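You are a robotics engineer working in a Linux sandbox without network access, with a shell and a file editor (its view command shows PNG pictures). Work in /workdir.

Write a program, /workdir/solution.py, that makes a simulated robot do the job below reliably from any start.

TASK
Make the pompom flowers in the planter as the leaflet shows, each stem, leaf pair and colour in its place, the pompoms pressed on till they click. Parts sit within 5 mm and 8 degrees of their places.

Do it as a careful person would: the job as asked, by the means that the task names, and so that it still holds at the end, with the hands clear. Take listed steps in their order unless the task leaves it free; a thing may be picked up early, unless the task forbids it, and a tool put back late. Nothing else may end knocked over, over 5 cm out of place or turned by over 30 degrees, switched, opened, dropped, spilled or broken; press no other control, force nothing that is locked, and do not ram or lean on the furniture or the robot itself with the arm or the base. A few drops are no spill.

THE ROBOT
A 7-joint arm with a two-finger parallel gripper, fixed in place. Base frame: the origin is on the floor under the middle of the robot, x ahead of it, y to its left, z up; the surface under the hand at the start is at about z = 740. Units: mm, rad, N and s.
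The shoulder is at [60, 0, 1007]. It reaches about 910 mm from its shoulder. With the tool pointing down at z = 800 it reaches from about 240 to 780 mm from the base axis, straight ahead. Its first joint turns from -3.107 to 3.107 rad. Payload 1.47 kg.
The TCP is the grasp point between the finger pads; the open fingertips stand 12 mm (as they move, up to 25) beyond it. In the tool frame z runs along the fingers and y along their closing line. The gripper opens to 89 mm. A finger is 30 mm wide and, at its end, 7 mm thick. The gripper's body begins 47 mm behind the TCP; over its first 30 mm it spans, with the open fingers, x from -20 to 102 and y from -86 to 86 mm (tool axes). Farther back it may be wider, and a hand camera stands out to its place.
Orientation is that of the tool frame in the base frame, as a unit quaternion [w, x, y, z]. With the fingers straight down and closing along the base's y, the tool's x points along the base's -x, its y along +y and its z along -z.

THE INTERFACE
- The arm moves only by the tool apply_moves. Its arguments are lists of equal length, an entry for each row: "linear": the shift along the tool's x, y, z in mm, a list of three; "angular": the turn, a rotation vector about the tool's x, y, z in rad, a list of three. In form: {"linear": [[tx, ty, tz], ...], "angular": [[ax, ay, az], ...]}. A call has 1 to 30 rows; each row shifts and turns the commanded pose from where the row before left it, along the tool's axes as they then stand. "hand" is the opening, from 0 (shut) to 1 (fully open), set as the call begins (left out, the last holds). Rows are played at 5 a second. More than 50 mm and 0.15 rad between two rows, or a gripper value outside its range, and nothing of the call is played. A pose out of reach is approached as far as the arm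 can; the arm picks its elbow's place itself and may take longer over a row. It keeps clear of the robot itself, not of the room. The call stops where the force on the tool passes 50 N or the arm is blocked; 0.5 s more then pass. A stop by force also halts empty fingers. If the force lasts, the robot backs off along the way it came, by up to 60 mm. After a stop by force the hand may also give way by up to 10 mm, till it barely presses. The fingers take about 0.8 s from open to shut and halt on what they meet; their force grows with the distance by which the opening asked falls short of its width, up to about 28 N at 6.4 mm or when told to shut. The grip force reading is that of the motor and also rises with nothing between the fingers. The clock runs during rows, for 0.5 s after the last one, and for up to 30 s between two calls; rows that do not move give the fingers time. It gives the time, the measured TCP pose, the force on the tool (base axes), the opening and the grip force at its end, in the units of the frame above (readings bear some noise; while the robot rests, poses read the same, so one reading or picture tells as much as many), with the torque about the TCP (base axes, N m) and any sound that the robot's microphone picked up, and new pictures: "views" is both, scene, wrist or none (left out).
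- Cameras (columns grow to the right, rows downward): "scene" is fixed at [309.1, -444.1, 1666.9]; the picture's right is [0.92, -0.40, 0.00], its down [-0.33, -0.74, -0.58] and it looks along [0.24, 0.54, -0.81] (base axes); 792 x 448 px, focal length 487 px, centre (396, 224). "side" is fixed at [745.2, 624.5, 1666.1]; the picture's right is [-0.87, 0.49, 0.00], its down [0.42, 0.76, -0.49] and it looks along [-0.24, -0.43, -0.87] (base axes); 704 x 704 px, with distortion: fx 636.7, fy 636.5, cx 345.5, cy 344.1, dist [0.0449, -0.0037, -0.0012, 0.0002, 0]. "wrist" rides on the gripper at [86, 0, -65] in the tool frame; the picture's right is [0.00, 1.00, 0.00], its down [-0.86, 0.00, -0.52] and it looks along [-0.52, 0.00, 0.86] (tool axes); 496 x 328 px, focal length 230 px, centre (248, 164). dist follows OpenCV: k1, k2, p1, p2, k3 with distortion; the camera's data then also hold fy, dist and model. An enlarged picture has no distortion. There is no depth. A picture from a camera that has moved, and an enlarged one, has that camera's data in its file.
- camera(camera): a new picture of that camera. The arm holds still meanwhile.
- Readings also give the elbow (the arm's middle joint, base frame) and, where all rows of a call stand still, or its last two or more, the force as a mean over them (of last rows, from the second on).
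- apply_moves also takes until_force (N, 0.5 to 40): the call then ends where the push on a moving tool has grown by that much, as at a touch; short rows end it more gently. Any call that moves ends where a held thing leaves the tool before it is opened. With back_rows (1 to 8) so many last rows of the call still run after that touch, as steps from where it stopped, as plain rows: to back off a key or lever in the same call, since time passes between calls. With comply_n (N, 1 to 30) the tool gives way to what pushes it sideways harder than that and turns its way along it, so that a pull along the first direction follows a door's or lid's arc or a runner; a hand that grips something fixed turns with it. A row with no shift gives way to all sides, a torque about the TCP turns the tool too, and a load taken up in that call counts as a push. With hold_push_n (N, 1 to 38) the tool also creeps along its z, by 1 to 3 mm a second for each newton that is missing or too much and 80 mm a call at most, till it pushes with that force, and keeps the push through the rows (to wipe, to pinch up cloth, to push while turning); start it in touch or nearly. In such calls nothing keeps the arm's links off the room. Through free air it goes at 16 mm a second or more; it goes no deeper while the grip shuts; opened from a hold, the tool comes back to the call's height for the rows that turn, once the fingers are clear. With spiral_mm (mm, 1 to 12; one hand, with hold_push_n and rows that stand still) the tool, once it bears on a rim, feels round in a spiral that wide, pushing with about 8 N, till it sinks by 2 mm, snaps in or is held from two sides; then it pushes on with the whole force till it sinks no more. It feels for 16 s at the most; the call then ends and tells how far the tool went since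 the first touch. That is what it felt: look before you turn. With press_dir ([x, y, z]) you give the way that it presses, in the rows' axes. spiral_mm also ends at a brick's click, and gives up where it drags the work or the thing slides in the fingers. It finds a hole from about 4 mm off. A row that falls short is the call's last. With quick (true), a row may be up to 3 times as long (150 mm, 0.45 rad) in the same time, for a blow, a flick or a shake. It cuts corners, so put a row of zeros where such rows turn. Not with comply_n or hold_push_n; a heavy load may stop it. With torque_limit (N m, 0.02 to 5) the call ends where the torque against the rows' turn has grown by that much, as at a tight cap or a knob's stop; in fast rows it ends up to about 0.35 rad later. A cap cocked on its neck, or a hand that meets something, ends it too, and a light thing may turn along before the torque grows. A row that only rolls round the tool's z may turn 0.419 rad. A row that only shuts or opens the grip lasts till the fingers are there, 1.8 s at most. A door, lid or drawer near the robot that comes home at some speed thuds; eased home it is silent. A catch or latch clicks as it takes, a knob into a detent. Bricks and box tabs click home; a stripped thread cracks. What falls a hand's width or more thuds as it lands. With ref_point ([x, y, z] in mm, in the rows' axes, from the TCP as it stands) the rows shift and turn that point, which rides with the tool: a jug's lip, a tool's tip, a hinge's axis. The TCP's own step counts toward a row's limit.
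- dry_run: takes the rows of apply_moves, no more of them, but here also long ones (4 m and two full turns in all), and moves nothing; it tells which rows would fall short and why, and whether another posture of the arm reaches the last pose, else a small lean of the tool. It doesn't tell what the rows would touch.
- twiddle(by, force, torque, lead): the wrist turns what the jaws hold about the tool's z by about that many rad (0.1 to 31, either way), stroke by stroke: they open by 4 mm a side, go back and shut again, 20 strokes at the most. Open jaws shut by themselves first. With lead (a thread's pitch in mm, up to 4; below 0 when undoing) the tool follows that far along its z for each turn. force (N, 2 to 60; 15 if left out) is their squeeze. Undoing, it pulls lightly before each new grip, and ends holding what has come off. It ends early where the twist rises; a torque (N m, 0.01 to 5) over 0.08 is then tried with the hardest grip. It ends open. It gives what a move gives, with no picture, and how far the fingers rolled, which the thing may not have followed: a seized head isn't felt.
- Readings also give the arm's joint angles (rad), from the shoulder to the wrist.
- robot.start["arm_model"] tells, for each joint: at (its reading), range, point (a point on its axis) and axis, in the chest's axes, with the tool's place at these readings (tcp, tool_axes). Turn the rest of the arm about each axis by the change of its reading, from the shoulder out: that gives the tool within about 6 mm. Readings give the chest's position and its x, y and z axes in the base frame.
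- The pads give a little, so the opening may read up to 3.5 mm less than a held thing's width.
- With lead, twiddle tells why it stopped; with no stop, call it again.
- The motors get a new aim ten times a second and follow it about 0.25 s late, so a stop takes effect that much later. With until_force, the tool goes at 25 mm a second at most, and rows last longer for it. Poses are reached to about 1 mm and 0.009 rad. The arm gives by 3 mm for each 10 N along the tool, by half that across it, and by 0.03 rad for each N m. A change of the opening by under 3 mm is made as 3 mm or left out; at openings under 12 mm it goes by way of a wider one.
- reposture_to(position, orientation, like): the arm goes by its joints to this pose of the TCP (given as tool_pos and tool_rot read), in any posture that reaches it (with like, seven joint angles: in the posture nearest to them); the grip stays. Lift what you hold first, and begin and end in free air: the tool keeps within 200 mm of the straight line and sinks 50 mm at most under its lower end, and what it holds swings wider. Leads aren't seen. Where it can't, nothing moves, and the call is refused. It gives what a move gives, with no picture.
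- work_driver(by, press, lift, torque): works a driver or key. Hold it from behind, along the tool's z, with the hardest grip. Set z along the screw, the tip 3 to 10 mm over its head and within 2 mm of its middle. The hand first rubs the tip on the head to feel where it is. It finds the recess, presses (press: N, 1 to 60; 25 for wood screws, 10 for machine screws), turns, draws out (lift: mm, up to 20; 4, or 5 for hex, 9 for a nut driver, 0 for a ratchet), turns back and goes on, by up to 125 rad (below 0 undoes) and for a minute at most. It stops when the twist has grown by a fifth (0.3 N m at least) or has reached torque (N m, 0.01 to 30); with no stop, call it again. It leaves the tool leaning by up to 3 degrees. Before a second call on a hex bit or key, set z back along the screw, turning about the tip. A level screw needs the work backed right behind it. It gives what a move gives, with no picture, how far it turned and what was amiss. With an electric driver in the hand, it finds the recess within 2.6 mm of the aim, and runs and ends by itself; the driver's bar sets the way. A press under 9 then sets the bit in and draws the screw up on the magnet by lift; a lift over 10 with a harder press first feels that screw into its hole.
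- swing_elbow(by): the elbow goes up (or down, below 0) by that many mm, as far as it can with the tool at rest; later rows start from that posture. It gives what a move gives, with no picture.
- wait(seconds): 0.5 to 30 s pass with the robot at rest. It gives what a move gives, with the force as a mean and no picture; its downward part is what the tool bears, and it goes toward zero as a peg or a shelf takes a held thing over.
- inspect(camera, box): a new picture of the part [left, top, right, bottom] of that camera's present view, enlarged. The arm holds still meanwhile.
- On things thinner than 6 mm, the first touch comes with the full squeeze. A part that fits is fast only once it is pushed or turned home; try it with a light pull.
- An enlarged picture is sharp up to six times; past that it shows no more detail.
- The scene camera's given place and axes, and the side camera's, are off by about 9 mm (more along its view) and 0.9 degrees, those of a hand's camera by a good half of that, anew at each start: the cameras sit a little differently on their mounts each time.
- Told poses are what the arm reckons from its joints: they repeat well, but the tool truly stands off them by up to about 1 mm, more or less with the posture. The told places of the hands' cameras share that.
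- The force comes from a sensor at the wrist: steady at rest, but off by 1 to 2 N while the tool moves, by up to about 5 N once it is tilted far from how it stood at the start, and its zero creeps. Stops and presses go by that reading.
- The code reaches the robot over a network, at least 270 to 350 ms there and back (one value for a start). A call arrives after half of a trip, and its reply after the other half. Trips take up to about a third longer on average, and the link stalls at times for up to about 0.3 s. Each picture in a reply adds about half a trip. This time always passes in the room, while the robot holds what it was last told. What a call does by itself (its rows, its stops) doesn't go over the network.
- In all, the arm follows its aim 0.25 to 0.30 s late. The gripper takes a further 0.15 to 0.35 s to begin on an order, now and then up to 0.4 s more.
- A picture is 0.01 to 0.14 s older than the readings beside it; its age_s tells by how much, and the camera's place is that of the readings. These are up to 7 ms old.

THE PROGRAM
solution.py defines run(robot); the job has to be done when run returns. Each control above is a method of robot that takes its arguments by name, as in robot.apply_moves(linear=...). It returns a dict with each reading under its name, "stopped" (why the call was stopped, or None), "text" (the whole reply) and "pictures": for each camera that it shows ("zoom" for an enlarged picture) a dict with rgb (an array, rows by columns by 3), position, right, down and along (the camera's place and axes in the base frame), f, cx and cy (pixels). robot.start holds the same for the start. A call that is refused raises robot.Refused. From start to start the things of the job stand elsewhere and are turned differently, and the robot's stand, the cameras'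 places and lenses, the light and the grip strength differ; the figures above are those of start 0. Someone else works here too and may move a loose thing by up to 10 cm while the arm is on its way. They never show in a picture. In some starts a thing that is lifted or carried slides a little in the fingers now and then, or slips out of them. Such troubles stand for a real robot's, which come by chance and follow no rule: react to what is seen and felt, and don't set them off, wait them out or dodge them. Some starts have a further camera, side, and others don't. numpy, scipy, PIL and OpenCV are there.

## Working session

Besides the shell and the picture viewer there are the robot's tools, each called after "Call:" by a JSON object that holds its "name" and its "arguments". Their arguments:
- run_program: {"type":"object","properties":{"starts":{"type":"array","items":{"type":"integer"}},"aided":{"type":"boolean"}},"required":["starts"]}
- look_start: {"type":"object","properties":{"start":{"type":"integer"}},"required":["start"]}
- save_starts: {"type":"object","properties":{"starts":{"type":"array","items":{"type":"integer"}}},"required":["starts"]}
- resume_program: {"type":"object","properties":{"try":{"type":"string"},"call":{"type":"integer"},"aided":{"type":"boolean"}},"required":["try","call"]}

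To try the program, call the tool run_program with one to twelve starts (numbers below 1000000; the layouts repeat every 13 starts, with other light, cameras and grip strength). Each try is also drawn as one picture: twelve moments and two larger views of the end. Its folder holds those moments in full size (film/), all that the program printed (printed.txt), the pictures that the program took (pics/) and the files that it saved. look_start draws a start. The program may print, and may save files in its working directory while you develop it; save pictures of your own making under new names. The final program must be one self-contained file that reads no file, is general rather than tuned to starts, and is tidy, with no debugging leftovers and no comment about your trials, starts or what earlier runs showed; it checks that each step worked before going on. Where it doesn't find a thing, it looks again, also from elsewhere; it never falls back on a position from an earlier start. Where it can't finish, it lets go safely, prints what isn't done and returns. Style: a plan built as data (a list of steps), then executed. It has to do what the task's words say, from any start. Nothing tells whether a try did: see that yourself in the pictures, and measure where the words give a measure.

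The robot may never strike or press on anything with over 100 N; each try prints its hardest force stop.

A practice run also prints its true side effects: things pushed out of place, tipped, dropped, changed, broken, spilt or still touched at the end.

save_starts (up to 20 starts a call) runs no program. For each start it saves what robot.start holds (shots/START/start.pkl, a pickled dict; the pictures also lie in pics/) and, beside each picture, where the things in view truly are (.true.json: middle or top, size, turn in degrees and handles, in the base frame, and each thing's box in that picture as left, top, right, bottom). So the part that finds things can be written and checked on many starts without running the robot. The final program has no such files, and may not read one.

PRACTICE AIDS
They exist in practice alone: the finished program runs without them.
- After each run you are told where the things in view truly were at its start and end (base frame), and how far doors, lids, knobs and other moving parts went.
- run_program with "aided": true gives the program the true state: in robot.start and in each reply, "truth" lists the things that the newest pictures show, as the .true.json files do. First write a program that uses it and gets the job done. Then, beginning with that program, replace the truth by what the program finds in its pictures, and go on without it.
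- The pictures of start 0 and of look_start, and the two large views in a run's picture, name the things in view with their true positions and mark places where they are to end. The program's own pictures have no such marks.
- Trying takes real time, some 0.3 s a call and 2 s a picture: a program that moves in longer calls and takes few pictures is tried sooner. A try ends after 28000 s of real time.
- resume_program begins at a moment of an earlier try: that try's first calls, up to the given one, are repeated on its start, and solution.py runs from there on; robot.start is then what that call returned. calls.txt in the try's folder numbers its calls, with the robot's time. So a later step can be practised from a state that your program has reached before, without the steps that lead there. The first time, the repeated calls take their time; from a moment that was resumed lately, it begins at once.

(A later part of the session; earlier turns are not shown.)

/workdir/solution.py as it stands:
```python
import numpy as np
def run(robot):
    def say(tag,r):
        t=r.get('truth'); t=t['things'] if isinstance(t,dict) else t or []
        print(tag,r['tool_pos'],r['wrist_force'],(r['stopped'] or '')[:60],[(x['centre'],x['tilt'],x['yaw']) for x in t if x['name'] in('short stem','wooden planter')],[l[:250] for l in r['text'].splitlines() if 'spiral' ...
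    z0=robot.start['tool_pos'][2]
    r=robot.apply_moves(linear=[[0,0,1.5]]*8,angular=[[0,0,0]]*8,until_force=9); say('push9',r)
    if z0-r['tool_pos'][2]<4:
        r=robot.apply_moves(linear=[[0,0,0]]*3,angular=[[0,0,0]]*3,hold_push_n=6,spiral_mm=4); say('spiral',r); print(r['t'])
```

```bash
cd /workdir && ls && wc -l src/* && cat mk.sh && cat src/p1* src/p2* src/p3*
```

```text
dev_collect.py
dev_common.py
dev_exp1.py
dev_exp2.py
dev_exp3.py
dev_leaflet.py
dev_log.py
ed.py
explore_head.py
lg.sh
lib.py
mk.sh
mont.py
pics
res.py
rp.py
runs
shots
solution.py
src
start0
t1.py
t10.py
t11.py
t12.py
t13.py
t14.py
t15.py
t16.py
t17.py
t18.py
t2.py
t20.py
t21.py
t22.py
t23.py
t24.py
t25.py
t3.py
t4.py
t5.py
t6.py
t7.py
t8.py
t9.py
v
  256 src/p1_geometry.py
  319 src/p2_arm.py
  239 src/p3_kit.py
   90 src/p4_fitting.py
  316 src/p5_finding.py
  338 src/p6_scene.py
  162 src/p7_planning.py
  138 src/p8_hand.py
  230 src/p9_build.py
 2088 total
#!/bin/bash
# mk.sh [dev files]: builds solution.py
cd /workdir; cat src/p*.py "$@" > solution.py; python -c "import solution" && python -m pyflakes solution.py 2>/dev/null | head
"""Builds the pompom flowers of the leaflet in the planter.

Everything is found with the hand camera, which is first calibrated on the planter's holes.
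Units are mm, rad and N; poses are 4 x 4 matrices in the base frame unless said otherwise.
"""
from collections import Counter
from dataclasses import dataclass, replace
from functools import cache, cached_property
from itertools import accumulate, combinations, product

import cv2
import numpy as np
from scipy import ndimage
from scipy.optimize import least_squares
from scipy.spatial.transform import Rotation

# ---------------------------------------------------------------- geometry

X, Y, UP = np.eye(3)
DEG = np.pi / 180


def unit(v):
    v = np.asarray(v, float)
    return v / np.linalg.norm(v, axis=-1, keepdims=True)


def norm(v):
    return np.linalg.norm(v, axis=-1)


def turn(rotvec):
    return Rotation.from_rotvec(rotvec).as_matrix()


def rotvec(R):
    return Rotation.from_matrix(R).as_rotvec()


def angle_between(a, b):
    return np.arccos(np.clip(np.sum(unit(a) * unit(b), axis=-1), -1, 1))


def wrap(angle, period=2 * np.pi):
    return (angle + period / 2) % period - period / 2


def heading(angle):
    angle = np.asarray(angle, float)
    return np.stack([np.cos(angle), np.sin(angle), 0 * angle], axis=-1)


def azimuth(v):
    v = np.asarray(v, float)
    return np.arctan2(v[..., 1], v[..., 0])


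def pose(R=np.eye(3), p=(0, 0, 0)):
    R, p = np.asarray(R, float), np.asarray(p, float)
    T = np.zeros(np.broadcast_shapes(R.shape[:-2], p.shape[:-1]) + (4, 4))
    T[..., :3, :3], T[..., :3, 3], T[..., 3, 3] = R, p, 1
    return T


def inv(T):
    return np.linalg.inv(T)


def apply(T, points):
    """Points (n x 3, or one) carried by one pose or by each of several."""
    points = np.asarray(points, float)
    if points.ndim == 1:
        return T[..., :3, :3] @ points + T[..., :3, 3]
    return points @ np.swapaxes(T[..., :3, :3], -1, -2) + T[..., None, :3, 3]


def shifted(T, by):
    T = T.copy()
    T[..., :3, 3] += by
    return T


def nudged(T, step):
    """T shifted by step[:3] and turned about its own origin by step[3:], both in outer axes."""
    return pose(turn(step[3:6]) @ T[:3, :3], T[:3, 3] + step[:3])


def swing(a, b):
    """The least turn that takes direction a to direction b."""
    axis = np.cross(unit(a), unit(b))
    if norm(axis) < 1e-9:
        axis = np.cross(a, X if abs(unit(a)[0]) < 0.9 else Y)
    return turn(unit(axis) * angle_between(a, b))


def between(A, B, count):
    """count poses on the straight way from A (left out) to B."""
    s = np.arange(1, count + 1)[:, None] / count
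    R = A[:3, :3] @ turn(s * rotvec(A[:3, :3].T @ B[:3, :3]))
    return pose(R, A[:3, 3] + s * (B[:3, 3] - A[:3, 3]))


def hand_down(spin, lean=(0, 0, 0)):
    """Tool axes with the fingers down and the camera's side towards azimuth spin, then leant."""
    return turn(lean) @ turn(np.multiply.outer(spin, UP)) @ np.diag([1.0, -1.0, -1.0])


class Trouble(Exception):
    """An attempt went wrong; the text says how."""


# ---------------------------------------------------------------- the arm's kinematics

class Kinematics:
    """Forward and inverse kinematics, for many postures at once."""

    def __init__(self, start):
        model = start["arm_model"]
        self.at = np.array(model["at"])
        self.points = np.array(model["point"]) + start["chest position"]
        self.axes = unit(model["axis"])
        axes = Rotation.from_matrix(np.array(model["tool_axes"]).T).as_matrix()
        self.tool = pose(axes, np.add(model["tcp"], start["chest position"]))
        self.shoulder = self.points[0]
        # Postures are kept off the joints' ends, the stretched elbow and the overturned wrist.
        self.low = np.array([-2.4, -1.7, -1.6, 0.52, -2.0, -0.3, -2.8])
        self.high = np.array([2.4, 1.75, 1.6, 2.85, 2.0, 2.75, 2.8])

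    def forward(self, q):
        """Tool poses, and each joint's point and axis."""
        q = np.atleast_2d(q)
        T = pose(p=np.zeros((len(q), 3)))
        points, axes = [], []
        for j in range(7):
            points.append(apply(T, self.points[j]))
            axes.append(T[:, :3, :3] @ self.axes[j])
            R = turn(np.outer(q[:, j] - self.at[j], self.axes[j]))
            T = T @ pose(R, self.points[j] - R @ self.points[j])
        return T @ self.tool, np.stack(points, 1), np.stack(axes, 1)

    def inverse(self, targets, seed=None):
        """Elbow-up postures for the target poses, and which of them are good."""
        targets = targets.reshape(-1, 4, 4)
        if seed is None:
            bearing = azimuth(apply(targets, [0, 0, -200]) - self.shoulder)
            q = np.tile([0, 0.3, 0, 1.6, 0, 1.25, 0.0], (len(targets), 1))
            upright = targets[:, :3, 0] - targets[:, :3, 2] * (
                targets[:, 2, 0] / (targets[:, 2, 2] - 1.001))[:, None]
            q[:, 0], q[:, 6] = bearing, wrap(bearing - azimuth(upright))
        else:
            q = np.broadcast_to(seed, (len(targets), 7)).copy()
        for _ in range(22):
            T, points, axes = self.forward(q)
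            miss = np.hstack([(targets[:, :3, 3] - T[:, :3, 3]) / 300,
                              rotvec(targets[:, :3, :3] @ np.swapaxes(T[:, :3, :3], 1, 2))])
            J = np.concatenate([np.cross(axes, T[:, None, :3, 3] - points) / 300, axes], 2)
            J_t, J = J, np.swapaxes(J, 1, 2)
            rest = np.zeros_like(q)
            rest[:, 2] = -0.3 * q[:, 2]
            rhs = miss[..., None] - J @ rest[..., None]
            step = (J_t @ np.linalg.solve(J @ J_t + 1e-3 * np.eye(6), rhs))[..., 0] + rest
            q += step / np.maximum(1, np.abs(step).max(1, keepdims=True) / 0.4)
            q[:, 3] = np.maximum(q[:, 3], 0.45)
        if seed is None:
            q[:, 6] = wrap(q[:, 6])
        return q, (norm(miss) < 0.004) & self.allowed(q)

    def allowed(self, q):
        return np.all((q > self.low) & (q < self.high), axis=-1)

    def balls(self, q):
        """Centres and radii of balls that cover the wrist and the forearm."""
        _, points, axes = self.forward(q)
        elbow, wrist, flange = points[:, 3], points[:, 5], points[:, 6]
        knuckle = flange - 90 * axes[:, 6]
        centres = [flange - 40 * axes[:, 6], knuckle, wrist, (wrist + knuckle) / 2]
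        centres += [wrist + s * (elbow - wrist) for s in (0.2, 0.4, 0.6, 0.8, 1.0)]
        return np.stack(centres, 1), np.array([50, 60, 80, 80, 75, 75, 80, 90, 100.0])


# ---------------------------------------------------------------- shapes, for keeping clear

FULL_OPEN = 89.0


def fingertip(opening):
    """How far the fingertips stand beyond the TCP at an opening."""
    return np.sqrt(55.0 ** 2 - (35.5 - (FULL_OPEN - opening) / 2) ** 2) - 30.0


def grid(xs, ys, zs, radius):
    return np.stack(np.meshgrid(xs, ys, zs, [radius]), -1).reshape(-1, 4)


def finger_balls(opening):
    """Balls (x, y, z, radius; tool frame) over both fingers."""
    y, tip = opening / 2, fingertip(opening)
    across = np.linspace(-14.5, 14.5, 7)
    one = np.vstack([grid(across, [y + 1, y + 6], [tip - 1], 1),
                     grid(across, [y + 3.5], tip - np.array([6, 12, 19, 26, 33]), 3.5),
                     grid([-5, 5], [y + 8], tip - np.array([12, 20, 28, 36]), 4.5)])
    return np.vstack([one, one * [1, -1, 1, 1]])


def body_balls(opening):
    """Balls over the fingers' links, the gripper's body and the camera, with some room to spare."""
    y, tip = opening / 2, fingertip(opening)
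    link = np.vstack([grid([-8, 8], [y + 8], [tip - 43], 11), grid([-7, 7], [y + 24], [tip - 58], 13),
                      grid([0], [y + 33], [tip - 73], 16), grid([0], [y + 18], [tip - 90], 16)])
    return np.vstack([
        link, link * [1, -1, 1, 1],
        grid([-12, 0, 12], np.linspace(-42, 42, 7), [-57], 14),
        grid([-10, 10], np.linspace(-36, 36, 5), [-80], 22),
        grid([-7, 7], [-26, 0, 26], [-108, -138], 34), grid([0], [0], [-175], 58),
        grid([-41], [0], [-96, -113], 22),
        [[89, 0, -72, 24], [70, 0, -92, 14], [55, 0, -108, 14]]])


def hand_balls(opening):
    return np.vstack([finger_balls(opening), body_balls(opening)])


def balls_in_view(opening):
    """Those of the hand's balls that its camera may see."""
    balls = hand_balls(opening)
    return balls[balls[:, 2] > -50]


@dataclass
class Solid:
    """A box with rounded edges: a ball, a rod or a slab, by its sizes."""
    pose: np.ndarray
    half: tuple
    radius: float = 0.0

    @property
    def corners(self):
        return apply(self.pose, grid(*np.outer(np.add(self.half, self.radius), [-1, 1]), 0)[:, :3])

    def distance(self, points):
        outside = np.abs((points - self.pose[:3, 3]) @ self.pose[:3, :3]) - self.half
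        return norm(np.maximum(outside, 0)) + np.minimum(outside.max(-1), 0) - self.radius


def clearance(poses, balls, solids, enough=30.0):
    """For each pose, the least gap (up to enough) between the balls that ride on it and the solids."""
    poses = poses.reshape(-1, 4, 4)
    gaps = np.full(len(poses), enough)
    middle = (balls[:, :3].min(0) + balls[:, :3].max(0)) / 2
    extent = (norm(balls[:, :3] - middle) + balls[:, 3]).max()
    centres, middles = apply(poses, balls[:, :3]), apply(poses, middle)
    for solid in solids:
        near = solid.distance(middles) < extent + gaps
        if near.any():
            gaps[near] = np.minimum(gaps[near], (solid.distance(centres[near]) - balls[:, 3]).min(1))
    return gaps


# ---------------------------------------------------------------- moving the arm

TABLE = 740.0
SKY = 950.0     # no part of the kit stands higher
NO_LOAD = np.zeros((0, 4))
STILL = {"linear": [[0, 0, 0]], "angular": [[0, 0, 0]]}


class Arm:
    """Moves the tool. Every move is reckoned from the pose last read."""

    def __init__(self, robot, obstacles):
        self.robot, self.obstacles = robot, obstacles
        self.kinematics = Kinematics(robot.start)
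        self.load = NO_LOAD
        self.snaps = 0
        self.note(robot.start)

    def note(self, reply):
        w, x, y, z = reply["tool_rot"]
        self.pose = pose(Rotation.from_quat([x, y, z, w]).as_matrix(), reply["tool_pos"])
        self.joints = np.array(reply["joint angles"])
        self.opening = reply["opening"]
        self.snaps += any(line.startswith("heard") and ("snap" in line or "click" in line)
                          for line in reply["text"].splitlines())
        return reply

    def play(self, path, **options):
        """Runs through the poses of path, a row each, till a call is stopped."""
        steps = inv(np.concatenate([self.pose[None], path[:-1]])) @ path
        for part in np.array_split(steps, -(-len(steps) // 30)):
            reply = self.note(self.robot.apply_moves(
                linear=part[:, :3, 3].tolist(), angular=rotvec(part[:, :3, :3]).tolist(), **options))
            if reply["stopped"]:
                break
        return reply

    def line(self, target, step=30.0, **options):
        gap = inv(self.pose) @ target
        rows = np.ceil(max(norm(gap[:3, 3]) / step, norm(rotvec(gap[:3, :3])) / 0.13, 1))
        return self.play(between(self.pose, target, int(rows)), **options)

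    def shift(self, by, step=30.0, **options):
        return self.line(shifted(self.pose, by), step, **options)

    def jaws(self, opening):
        """Drives the fingers to an opening and gives the one they come to."""
        self.note(self.robot.apply_moves(hand=float(np.clip(opening / FULL_OPEN, 0, 1)), **STILL))
        for _ in range(4):
            before = self.opening
            self.note(self.robot.apply_moves(**STILL))
            if abs(self.opening - before) < 0.3:
                break
        return self.opening

    def gaps(self, poses, postures, opening=None, solids=None, enough=60.0):
        """The room left round hand, load and forearm at each pose."""
        solids = self.obstacles() if solids is None else solids
        balls = np.vstack([hand_balls(self.opening if opening is None else opening), self.load])
        return np.minimum(clearance(poses, balls, solids, enough), self.forearm_gaps(postures, solids))

    def forearm_gaps(self, postures, solids):
        centres, radii = self.kinematics.balls(postures)
        return np.min([(solid.distance(centres) - radii).min(1) for solid in solids], axis=0)

    def lowest(self, poses):
        """The height of the lowest point of hand and load at each pose."""
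        balls = np.vstack([hand_balls(self.opening), self.load])
        return (apply(poses, balls[:, :3])[..., 2] - balls[:, 3]).min(-1)

    def climb(self, T, q, height):
        """Poses and postures from T straight up to that height, drawing in as far as need be."""
        inward = -unit((T[:3, 3] - self.kinematics.shoulder) * [1, 1, 0])
        lift = max(0.0, height - T[2, 3]) * UP
        tops = np.array([shifted(T, lift + pull * inward) for pull in (0, 30, 60, 100, 150, 220, -60, -120)])
        postures, good = self.kinematics.inverse(tops, q)
        top, posture = (tops[good.argmax()], postures[good.argmax()]) if good.any() else (T, q)
        rows = int(norm((top - T)[:3, 3]) / 30 + 0.9)
        return np.concatenate([T[None], between(T, top, max(rows, 1))[:rows]]), np.linspace(q, posture, rows + 1)

    def crossing(self, a, b):
        """Poses and postures, a row apart, between two postures on the straight way in joint space."""
        probe = self.kinematics.forward(np.linspace(a, b, 13))[0]
        steps = inv(probe[:-1]) @ probe[1:]
        rows = 12 * max(norm(steps[:, :3, 3]).max() / 40, norm(rotvec(steps[:, :3, :3])).max() / 0.125)
        postures = np.linspace(a, b, int(rows) + 3)[1:-1]
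        return self.kinematics.forward(postures)[0], postures

    def way_to(self, target):
        """Poses that lead to the target with room to spare: over everything, unless it is near."""
        goal, good = self.kinematics.inverse(target)
        if not good[0]:
            raise Trouble("a pose is out of reach")
        here, goal = self.kinematics.inverse(self.pose, self.joints)[0][0], goal[0]
        ends = np.array([self.pose, target])
        room = self.gaps(ends, np.array([here, goal]))
< truncated lines 416-531 >
...self.project(points)
        inside = np.all((pixels >= border) & (pixels <= self.size - 1 - border), axis=-1)
        return inside if self.blind is None else inside & (sample(self.blind, pixels) < 0.5)

    def hidden(self, points, solids):
        """Which of the points lie in or behind one of the solids."""
        towards = unit(self.place - points)
        way = points + np.multiply.outer([0, 12, 28, 50, 80, 120], towards)
        return np.any([np.zeros(way.shape[1:-1], bool)] + [solid.distance(way).min(0) < 0 for solid in solids], 0)

    def blot(self, balls):
        """A mask of the balls (base frame) as this picture would show them."""
        mask = np.zeros(self.rgb.shape[:2], np.float32)
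        balls = balls[(balls[:, :3] - self.place) @ self.pose[:3, 2] > 30]
        for pixel, radius in zip(self.project(balls[:, :3]), balls[:, 3] * self.scale(balls[:, :3])):
            cv2.circle(mask, tuple(int(round(v)) for v in pixel), int(radius + 1), 1, -1)
        return mask

    def without(self, things, margin):
        """This view, blind also where it would show the things."""
        balls = [carried(thing.pose, thing.kind.balls + [0, 0, 0, margin]) for thing in things]
        return replace(self, blind=np.maximum(self.blind, self.blot(np.vstack([NO_LOAD] + balls))))


def from_above(azimuths, elevations):
    """Directions that rise by each of the elevations towards each of the azimuths."""
    return np.vstack([heading(np.atleast_1d(azimuths)) * np.cos(e) + UP * np.sin(e) for e in np.atleast_1d(elevations)])


class Eye:
    """The hand camera: where to take it for a look, and its enlarged pictures."""

    def __init__(self, arm):
        self.arm = arm
        self.correction = np.eye(4)
        self.lens = View.of(arm.robot.camera(camera="wrist")["pictures"]["wrist"])
        self.told_mount = inv(arm.pose) @ self.lens.told

    @property
    def mount(self):
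        """The camera's pose in the tool frame."""
        return self.told_mount @ self.correction

    def in_the_way(self):
        return np.vstack([balls_in_view(self.arm.opening), self.arm.load])

    def view_of(self, picture):
        view = View.of(picture, self.correction)
        view.blind = view.blot(carried(self.arm.pose, self.in_the_way() + [0, 0, 0, 2]))
        return view

    def picture(self):
        return self.view_of(self.arm.robot.camera(camera="wrist")["pictures"]["wrist"])

    def close_up(self, points, border):
        """An enlarged picture that shows the points with border mm round them."""
        points, lens = np.atleast_2d(points), replace(self.lens, pose=self.arm.pose @ self.mount)
        pixels, spare = lens.project(points) + 0.5, border * lens.scale(points)[:, None]
        low, high = np.clip([(pixels - spare).min(0), (pixels + spare).max(0)], 0, lens.size)
        size = lens.size * np.clip(((high - low) / lens.size).max(), 1 / 6, 1)
        corner = np.clip((low + high - size) / 2, 0, lens.size - size)
        box = np.r_[corner, corner + size].round().astype(int).tolist()
        return self.view_of(self.arm.robot.inspect(camera="wrist", box=box)["pictures"]["zoom"])

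    def sees(self, points, radius, balls):
        """Which of the points are in the picture and clear of the balls (all in the tool frame)."""
        seen = apply(inv(self.mount), points)
        size = radius / norm(seen)
        flat = seen[:, :2] / np.maximum(seen[:, 2:], 1.0)
        balls = carried(inv(self.mount), balls)
        apart = np.arccos(np.clip(unit(seen) @ unit(balls[:, :3]).T, -1, 1)) - balls[:, 3] / norm(balls[:, :3])
        inside = np.all(np.abs(flat) < self.lens.centre / self.lens.f - 1.25 * size[:, None], 1)
        return inside & (apart.min(1) > size + 0.03)

    def viewpoint(self, point, radius, places, blockers=(), solids=None, axes=None):
        """The tool pose nearest at hand that puts the camera at one of the places, with a free view
        of the ball at point, room to the solids and, if given, one of those axes. None if there is none."""
        arm, mount = self.arm, self.mount
        ways = np.linspace(point + radius * unit(places - point), places, 40)
        room = np.linspace(min(0.7 * radius, 20), 2, 40)[:, None]
        places = places[np.all([np.ones(len(places))] + [(s.distance(ways) > room).all(0) for s in blockers], 0)]
        if axes is None:
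            outward = np.cross(unit((point - arm.kinematics.shoulder) * [1, 1, 0]), UP)
            across = np.cross(UP, outward)
            leans = [0 * UP, 0.3 * outward, 0.6 * outward, -0.4 * outward, 0.45 * across, -0.45 * across]
            axes = np.concatenate([hand_down(np.arange(0, 360, 20) * DEG, lean) for lean in leans])
        tools = pose(axes[None], places[:, None] - axes @ mount[:3, 3]).reshape(-1, 4, 4)
        tools = tools[self.sees(apply(inv(tools), point), radius, self.in_the_way())]
        if not len(tools):
            return None
        postures, good = arm.kinematics.inverse(tools)
        askew = angle_between((tools @ mount)[:, :3, 2], point - (tools @ mount)[:, :3, 3])
        cost = np.abs(postures - arm.joints) @ [2, 2, 1, 1, 1, 1, 0.6] + 1.5 * askew
        order = np.flatnonzero(good)[np.argsort(cost[good])]
        for batch in np.array_split(order, len(order) // 25 + 1):
            if len(batch) and (roomy := arm.gaps(tools[batch], postures[batch], solids=solids) > 22).any():
                return tools[batch[roomy.argmax()]]
        return None

    def look(self, point, radius, places, **options):
        """Goes and takes an enlarged picture of the ball at point; None if it can't be seen so."""
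        target = self.viewpoint(point, radius, places, **options)
        if target is None:
            return None
        self.arm.travel(target)
        return self.close_up(point, radius)


# ---------------------------------------------------------------- the kit's shapes

HOLE_PITCH, HOLE_DEPTH, HOLE_RADIUS = 62.0, 24.0, 5.3
PLANTER_HEIGHT = 50.0
POMPOM_RADIUS, FLUFF_RADIUS = 20.7, 22.6    # as felt and as seen
SOCKET_DEPTH = 13.7     # also the length of a stem's tip
CLICK_STROKE = 2.0


def lathe(profile):
    """Points on a body of revolution about z, given as (radius, height) pairs."""
    ring = heading(np.arange(24) * 15 * DEG)
    return np.vstack([radius * ring + z * UP for radius, z in profile])


def globe(count):
    """Directions spread evenly all round."""
    k = np.arange(count)
    z = 1 - (2 * k + 1) / count
    return heading(2.39996 * k) * np.sqrt(1 - z * z)[:, None] + z[:, None] * UP


def block(half, centre):
    return Solid(pose(p=centre), half)


def rod(x, y, low, high, radius):
    return Solid(pose(p=[x, y, (low + high) / 2]), (0, 0, max(0, (high - low) / 2 - radius)), radius)


@dataclass(eq=False)
class Kind:
    """A kind of thing, in its own frame: z is up once it is in its place."""
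    name: str
    solids: list        # what the hand keeps clear of
    pieces: list        # convex point sets that make its outline
    balls: np.ndarray = None    # what cover it when it is carried
    length: float = 0.0
    shoulder: float = 0.0

    @cached_property
    def points(self):
        return np.vstack(self.pieces)

    @cached_property
    def middle(self):
        return (self.points.min(0) + self.points.max(0)) / 2

    @cached_property
    def radius(self):
        return norm(self.points - self.middle).max()


@dataclass(eq=False)
class Thing:
    kind: Kind
    pose: np.ndarray
    doubt: float = 6.0  # how far off the pose may be

    @property
    def centre(self):
        return apply(self.pose, self.kind.middle)

    @property
    def points(self):
        return apply(self.pose, self.kind.points)

    @property
    def tilt(self):
        return angle_between(self.pose[:3, 2], UP)

    @property
    def solids(self):
        return [Solid(self.pose @ solid.pose, solid.half, solid.radius) for solid in self.kind.solids]

    def distance(self, points):
        return np.min([solid.distance(points) for solid in self.solids], axis=0)


def stem_kind(name, length, shoulder):
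    """A stem stands on its origin: a thick foot up to the shoulder, a shaft, and a thin tip."""
    neck = length - SOCKET_DEPTH
    pieces = [lathe([(4.0, 0), (4.9, 0.9), (4.9, shoulder)]), lathe([(3.9, shoulder), (3.9, neck)]),
              lathe([(2.95, neck), (2.95, length - 1.2), (1.8, length)])]
    solids = [rod(0, 0, 0, shoulder + 3, 5), rod(0, 0, shoulder - 4, length + 1, 4)]
    balls = grid([0], [0], np.linspace(5, length - 4, 20), 5)
    return Kind(name, solids, pieces, balls, length, shoulder)


def leaf_kind():
    """A leaf pair stands on its hub; the two blades rise along x and -x."""
    hub = lathe([(7.0, 0), (8.1, 1.5), (8.5, 2.6), (8.5, 11.4), (8.1, 12.5), (7.0, 14)])
    root = pose(turn(-0.49 * Y), [8.36, 0, 6.47])
    widths = zip([0, 2, 4.2, 7, 9.8, 13.2, 16.8, 20.4, 24.4, 28], [2.5, 4.6, 6.3, 7.7, 8.4, 8.3, 7.2, 5.4, 2.7, 0])
    blade = np.vstack([grid([x], [-y, y], [-1.4, 1.4], 0)[:, :3] for x, y in widths])
    roots = [root, pose(turn(np.pi * UP)) @ root]
    solids = [Solid(pose(p=[0, 0, 7]), (3, 3, 1.5), 5.5)]
    solids += [Solid(T @ pose(p=[x, 0, 0]), half, 1.4) for T in roots
               for x, half in ((11, (8, 7, 0)), (23, (3.6, 2.5, 0)))]
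    balls = [[0, 0, 7, 8]] + [[side * x, 0, z, r] for side in (1, -1)
                              for x, z, r in ((15, 10, 7), (23, 14, 7), (31, 18.5, 3))]
    return Kind("leaf pair", solids, [hub] + [apply(T, blade) for T in roots], np.array(balls), 14.0)


def pompom_kind(colour):
    """A pompom's origin is the mouth of its socket, which points down."""
    middle = 20.0 * UP
    return Kind(colour + " pompom", [Solid(pose(p=middle), (0, 0, 0), POMPOM_RADIUS)],
                [middle + FLUFF_RADIUS * globe(900)], np.array([[*middle, FLUFF_RADIUS]]), 40.7)


def board_kind(name, pegs, rails=()):
    slab = block((105, 145, 3), [0, 0, 3])
    solids = [slab, *rails]
    for x, y in pegs:
        solids += [Solid(pose(p=[x, y, 9.5]), (1.5, 1.5, 0), 4.7), rod(x, y, 8, 21, 2.8)]
    return Kind(name, solids, [slab.corners])


def planter_kind():
    """The planter's origin is the middle of its top; its row of holes runs along x."""
    body = block((155, 41, PLANTER_HEIGHT / 2), [0, 0, -PLANTER_HEIGHT / 2])
    return Kind("planter", [body], [body.corners])


def leaflet_kind():
    """The leaflet's origin is the middle of its lower edge; it leans back towards x."""
    stand = Solid(pose(turn(27 * DEG * Y)) @ pose(p=[85, 0, 150]), (88, 214, 153))
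    return Kind("leaflet", [stand], [stand.corners])


SHORT, MEDIUM, LONG = STEMS = (stem_kind("short stem", 89.3, 45.0), stem_kind("medium stem", 122.3, 58.5),
                               stem_kind("long stem", 155.3, 71.5))
LEAF = leaf_kind()
BLUE, PINK, RED, ORANGE, YELLOW = POMPOMS = tuple(map(pompom_kind, ("blue", "pink", "red", "orange", "yellow")))
PLANTER, LEAFLET = planter_kind(), leaflet_kind()
PEGS = {"stem board": [(-42, y) for y in (-105, -35, 35, 105)],
        "pompom board": [(50, -95), (50, 0), (50, 95), (-50, -95), (-50, 60)]}
BOARDS = (board_kind("stem board", PEGS["stem board"], [block((14, 128, 11), [60, 0, 17])]),
          board_kind("pompom board", PEGS["pompom board"]))


# ---------------------------------------------------------------- the leaflet's plan

@dataclass(eq=False)
class Step:
    """Puts a part in its place. Holes count from -2, at the left end of the row, to 2."""
    kind: Kind
    hole: int
    yaw: float = 0.0    # of a leaf pair: degrees from the row, anticlockwise seen from above

    def __str__(self):
        return f"{self.kind.name} at hole {self.hole + 3}"

    @property
    def stem(self):
        """The step that plants this flower's stem."""
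        return next(step for step in PLAN if step.hole == self.hole and step.kind in STEMS)

    @property
    def stroke(self):
        """How far the part goes into its hole, or over its stem's end."""
        stem = self.stem.kind
        return HOLE_DEPTH if self.kind in STEMS else stem.length - stem.shoulder if self.kind is LEAF else SOCKET_DEPTH

    @property
    def place(self):
        """The part's pose in the planter's frame."""
        entry = 0.0 if self.kind in STEMS else self.stem.kind.length - HOLE_DEPTH
        return pose(turn(self.yaw * DEG * UP), [HOLE_PITCH * self.hole, 0, entry - self.stroke])


PANELS = [
    [Step(SHORT, 0)],
    [Step(MEDIUM, -2), Step(MEDIUM, 2)],
    [Step(LONG, -1), Step(LONG, 1)],
    [Step(LEAF, -2, 35), Step(LEAF, 2, 35), Step(LEAF, -1, -35), Step(LEAF, 1, -35)],
    [Step(BLUE, 0)],
    [Step(YELLOW, -2), Step(ORANGE, 2)],
    [Step(PINK, -1), Step(RED, 1)],
]
PLAN = [step for panel in PANELS for step in panel]


# ---------------------------------------------------------------- the kit's colours

# Log red/green and log blue/green, less those of the table.
TINTS = {BLUE: (-0.46, 0.81), PINK: (0.84, 0.46), RED: (1.8, 0.35), ORANGE: (0.86, -1.08), YELLOW: (0.42, -1.58)}


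def chroma(rgb):
    logs = np.log(rgb + 4)
    return logs[..., ::2] - logs[..., 1:2]


class Palette:
    """Tells things by their colour against the table's, which takes out the camera's cast."""

    def __init__(self, views):
        self.table_chroma = np.median(np.vstack([chroma(view.smooth)[:200, 100:400].reshape(-1, 2)
                                                 for view in views]), axis=0)

    def tint(self, rgb):
        return chroma(rgb) - self.table_chroma

    def green(self, view):
        return (self.tint(view.smooth).max(-1) < -0.17).astype(np.float32)

    def vivid(self, view):
        """Pompoms: strong colours other than green and brown."""
        red, blue = np.moveaxis(self.tint(view.smooth), -1, 0)
        mask = (blue > 0.42) | (red > 0.3) & ((blue > 0.25) | (red - blue > 1.1)) | (red > 0) & (blue < -0.75)
        return (mask & (view.smooth.max(-1) > 14)).astype(np.float32)

    def table(self, view):
        return (np.abs(self.tint(view.smooth).sum(-1)) < 0.1).astype(np.float32)

    def plain(self, view):
        """White and wooden things. Sunlight makes white look warm, but also bright."""
        red, blue = np.moveaxis(self.tint(view.smooth), -1, 0)
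        light, table = view.smooth.mean(-1), self.table(view) > 0
        bright = light > 1.4 * np.median(light[table] if table.any() else light)
        plain = (red + blue > 0.1) & (self.vivid(view) == 0)
        warm = red - blue > 0.2 + 0.15 * bright
        return (plain & ~warm).astype(np.float32), (plain & warm).astype(np.float32)

    def white(self, view):
        return self.plain(view)[0]

    def wood(self, view):
        return self.plain(view)[1]

    def pompom_of(self, rgb):
        """The kind of pompom that has this mean colour."""
        tint = complex(*self.tint(rgb))
        ratios = {kind: np.log(tint / complex(*known)) for kind, known in TINTS.items()}
        return min(ratios, key=lambda kind: np.hypot(ratios[kind].real / 2, ratios[kind].imag))
```

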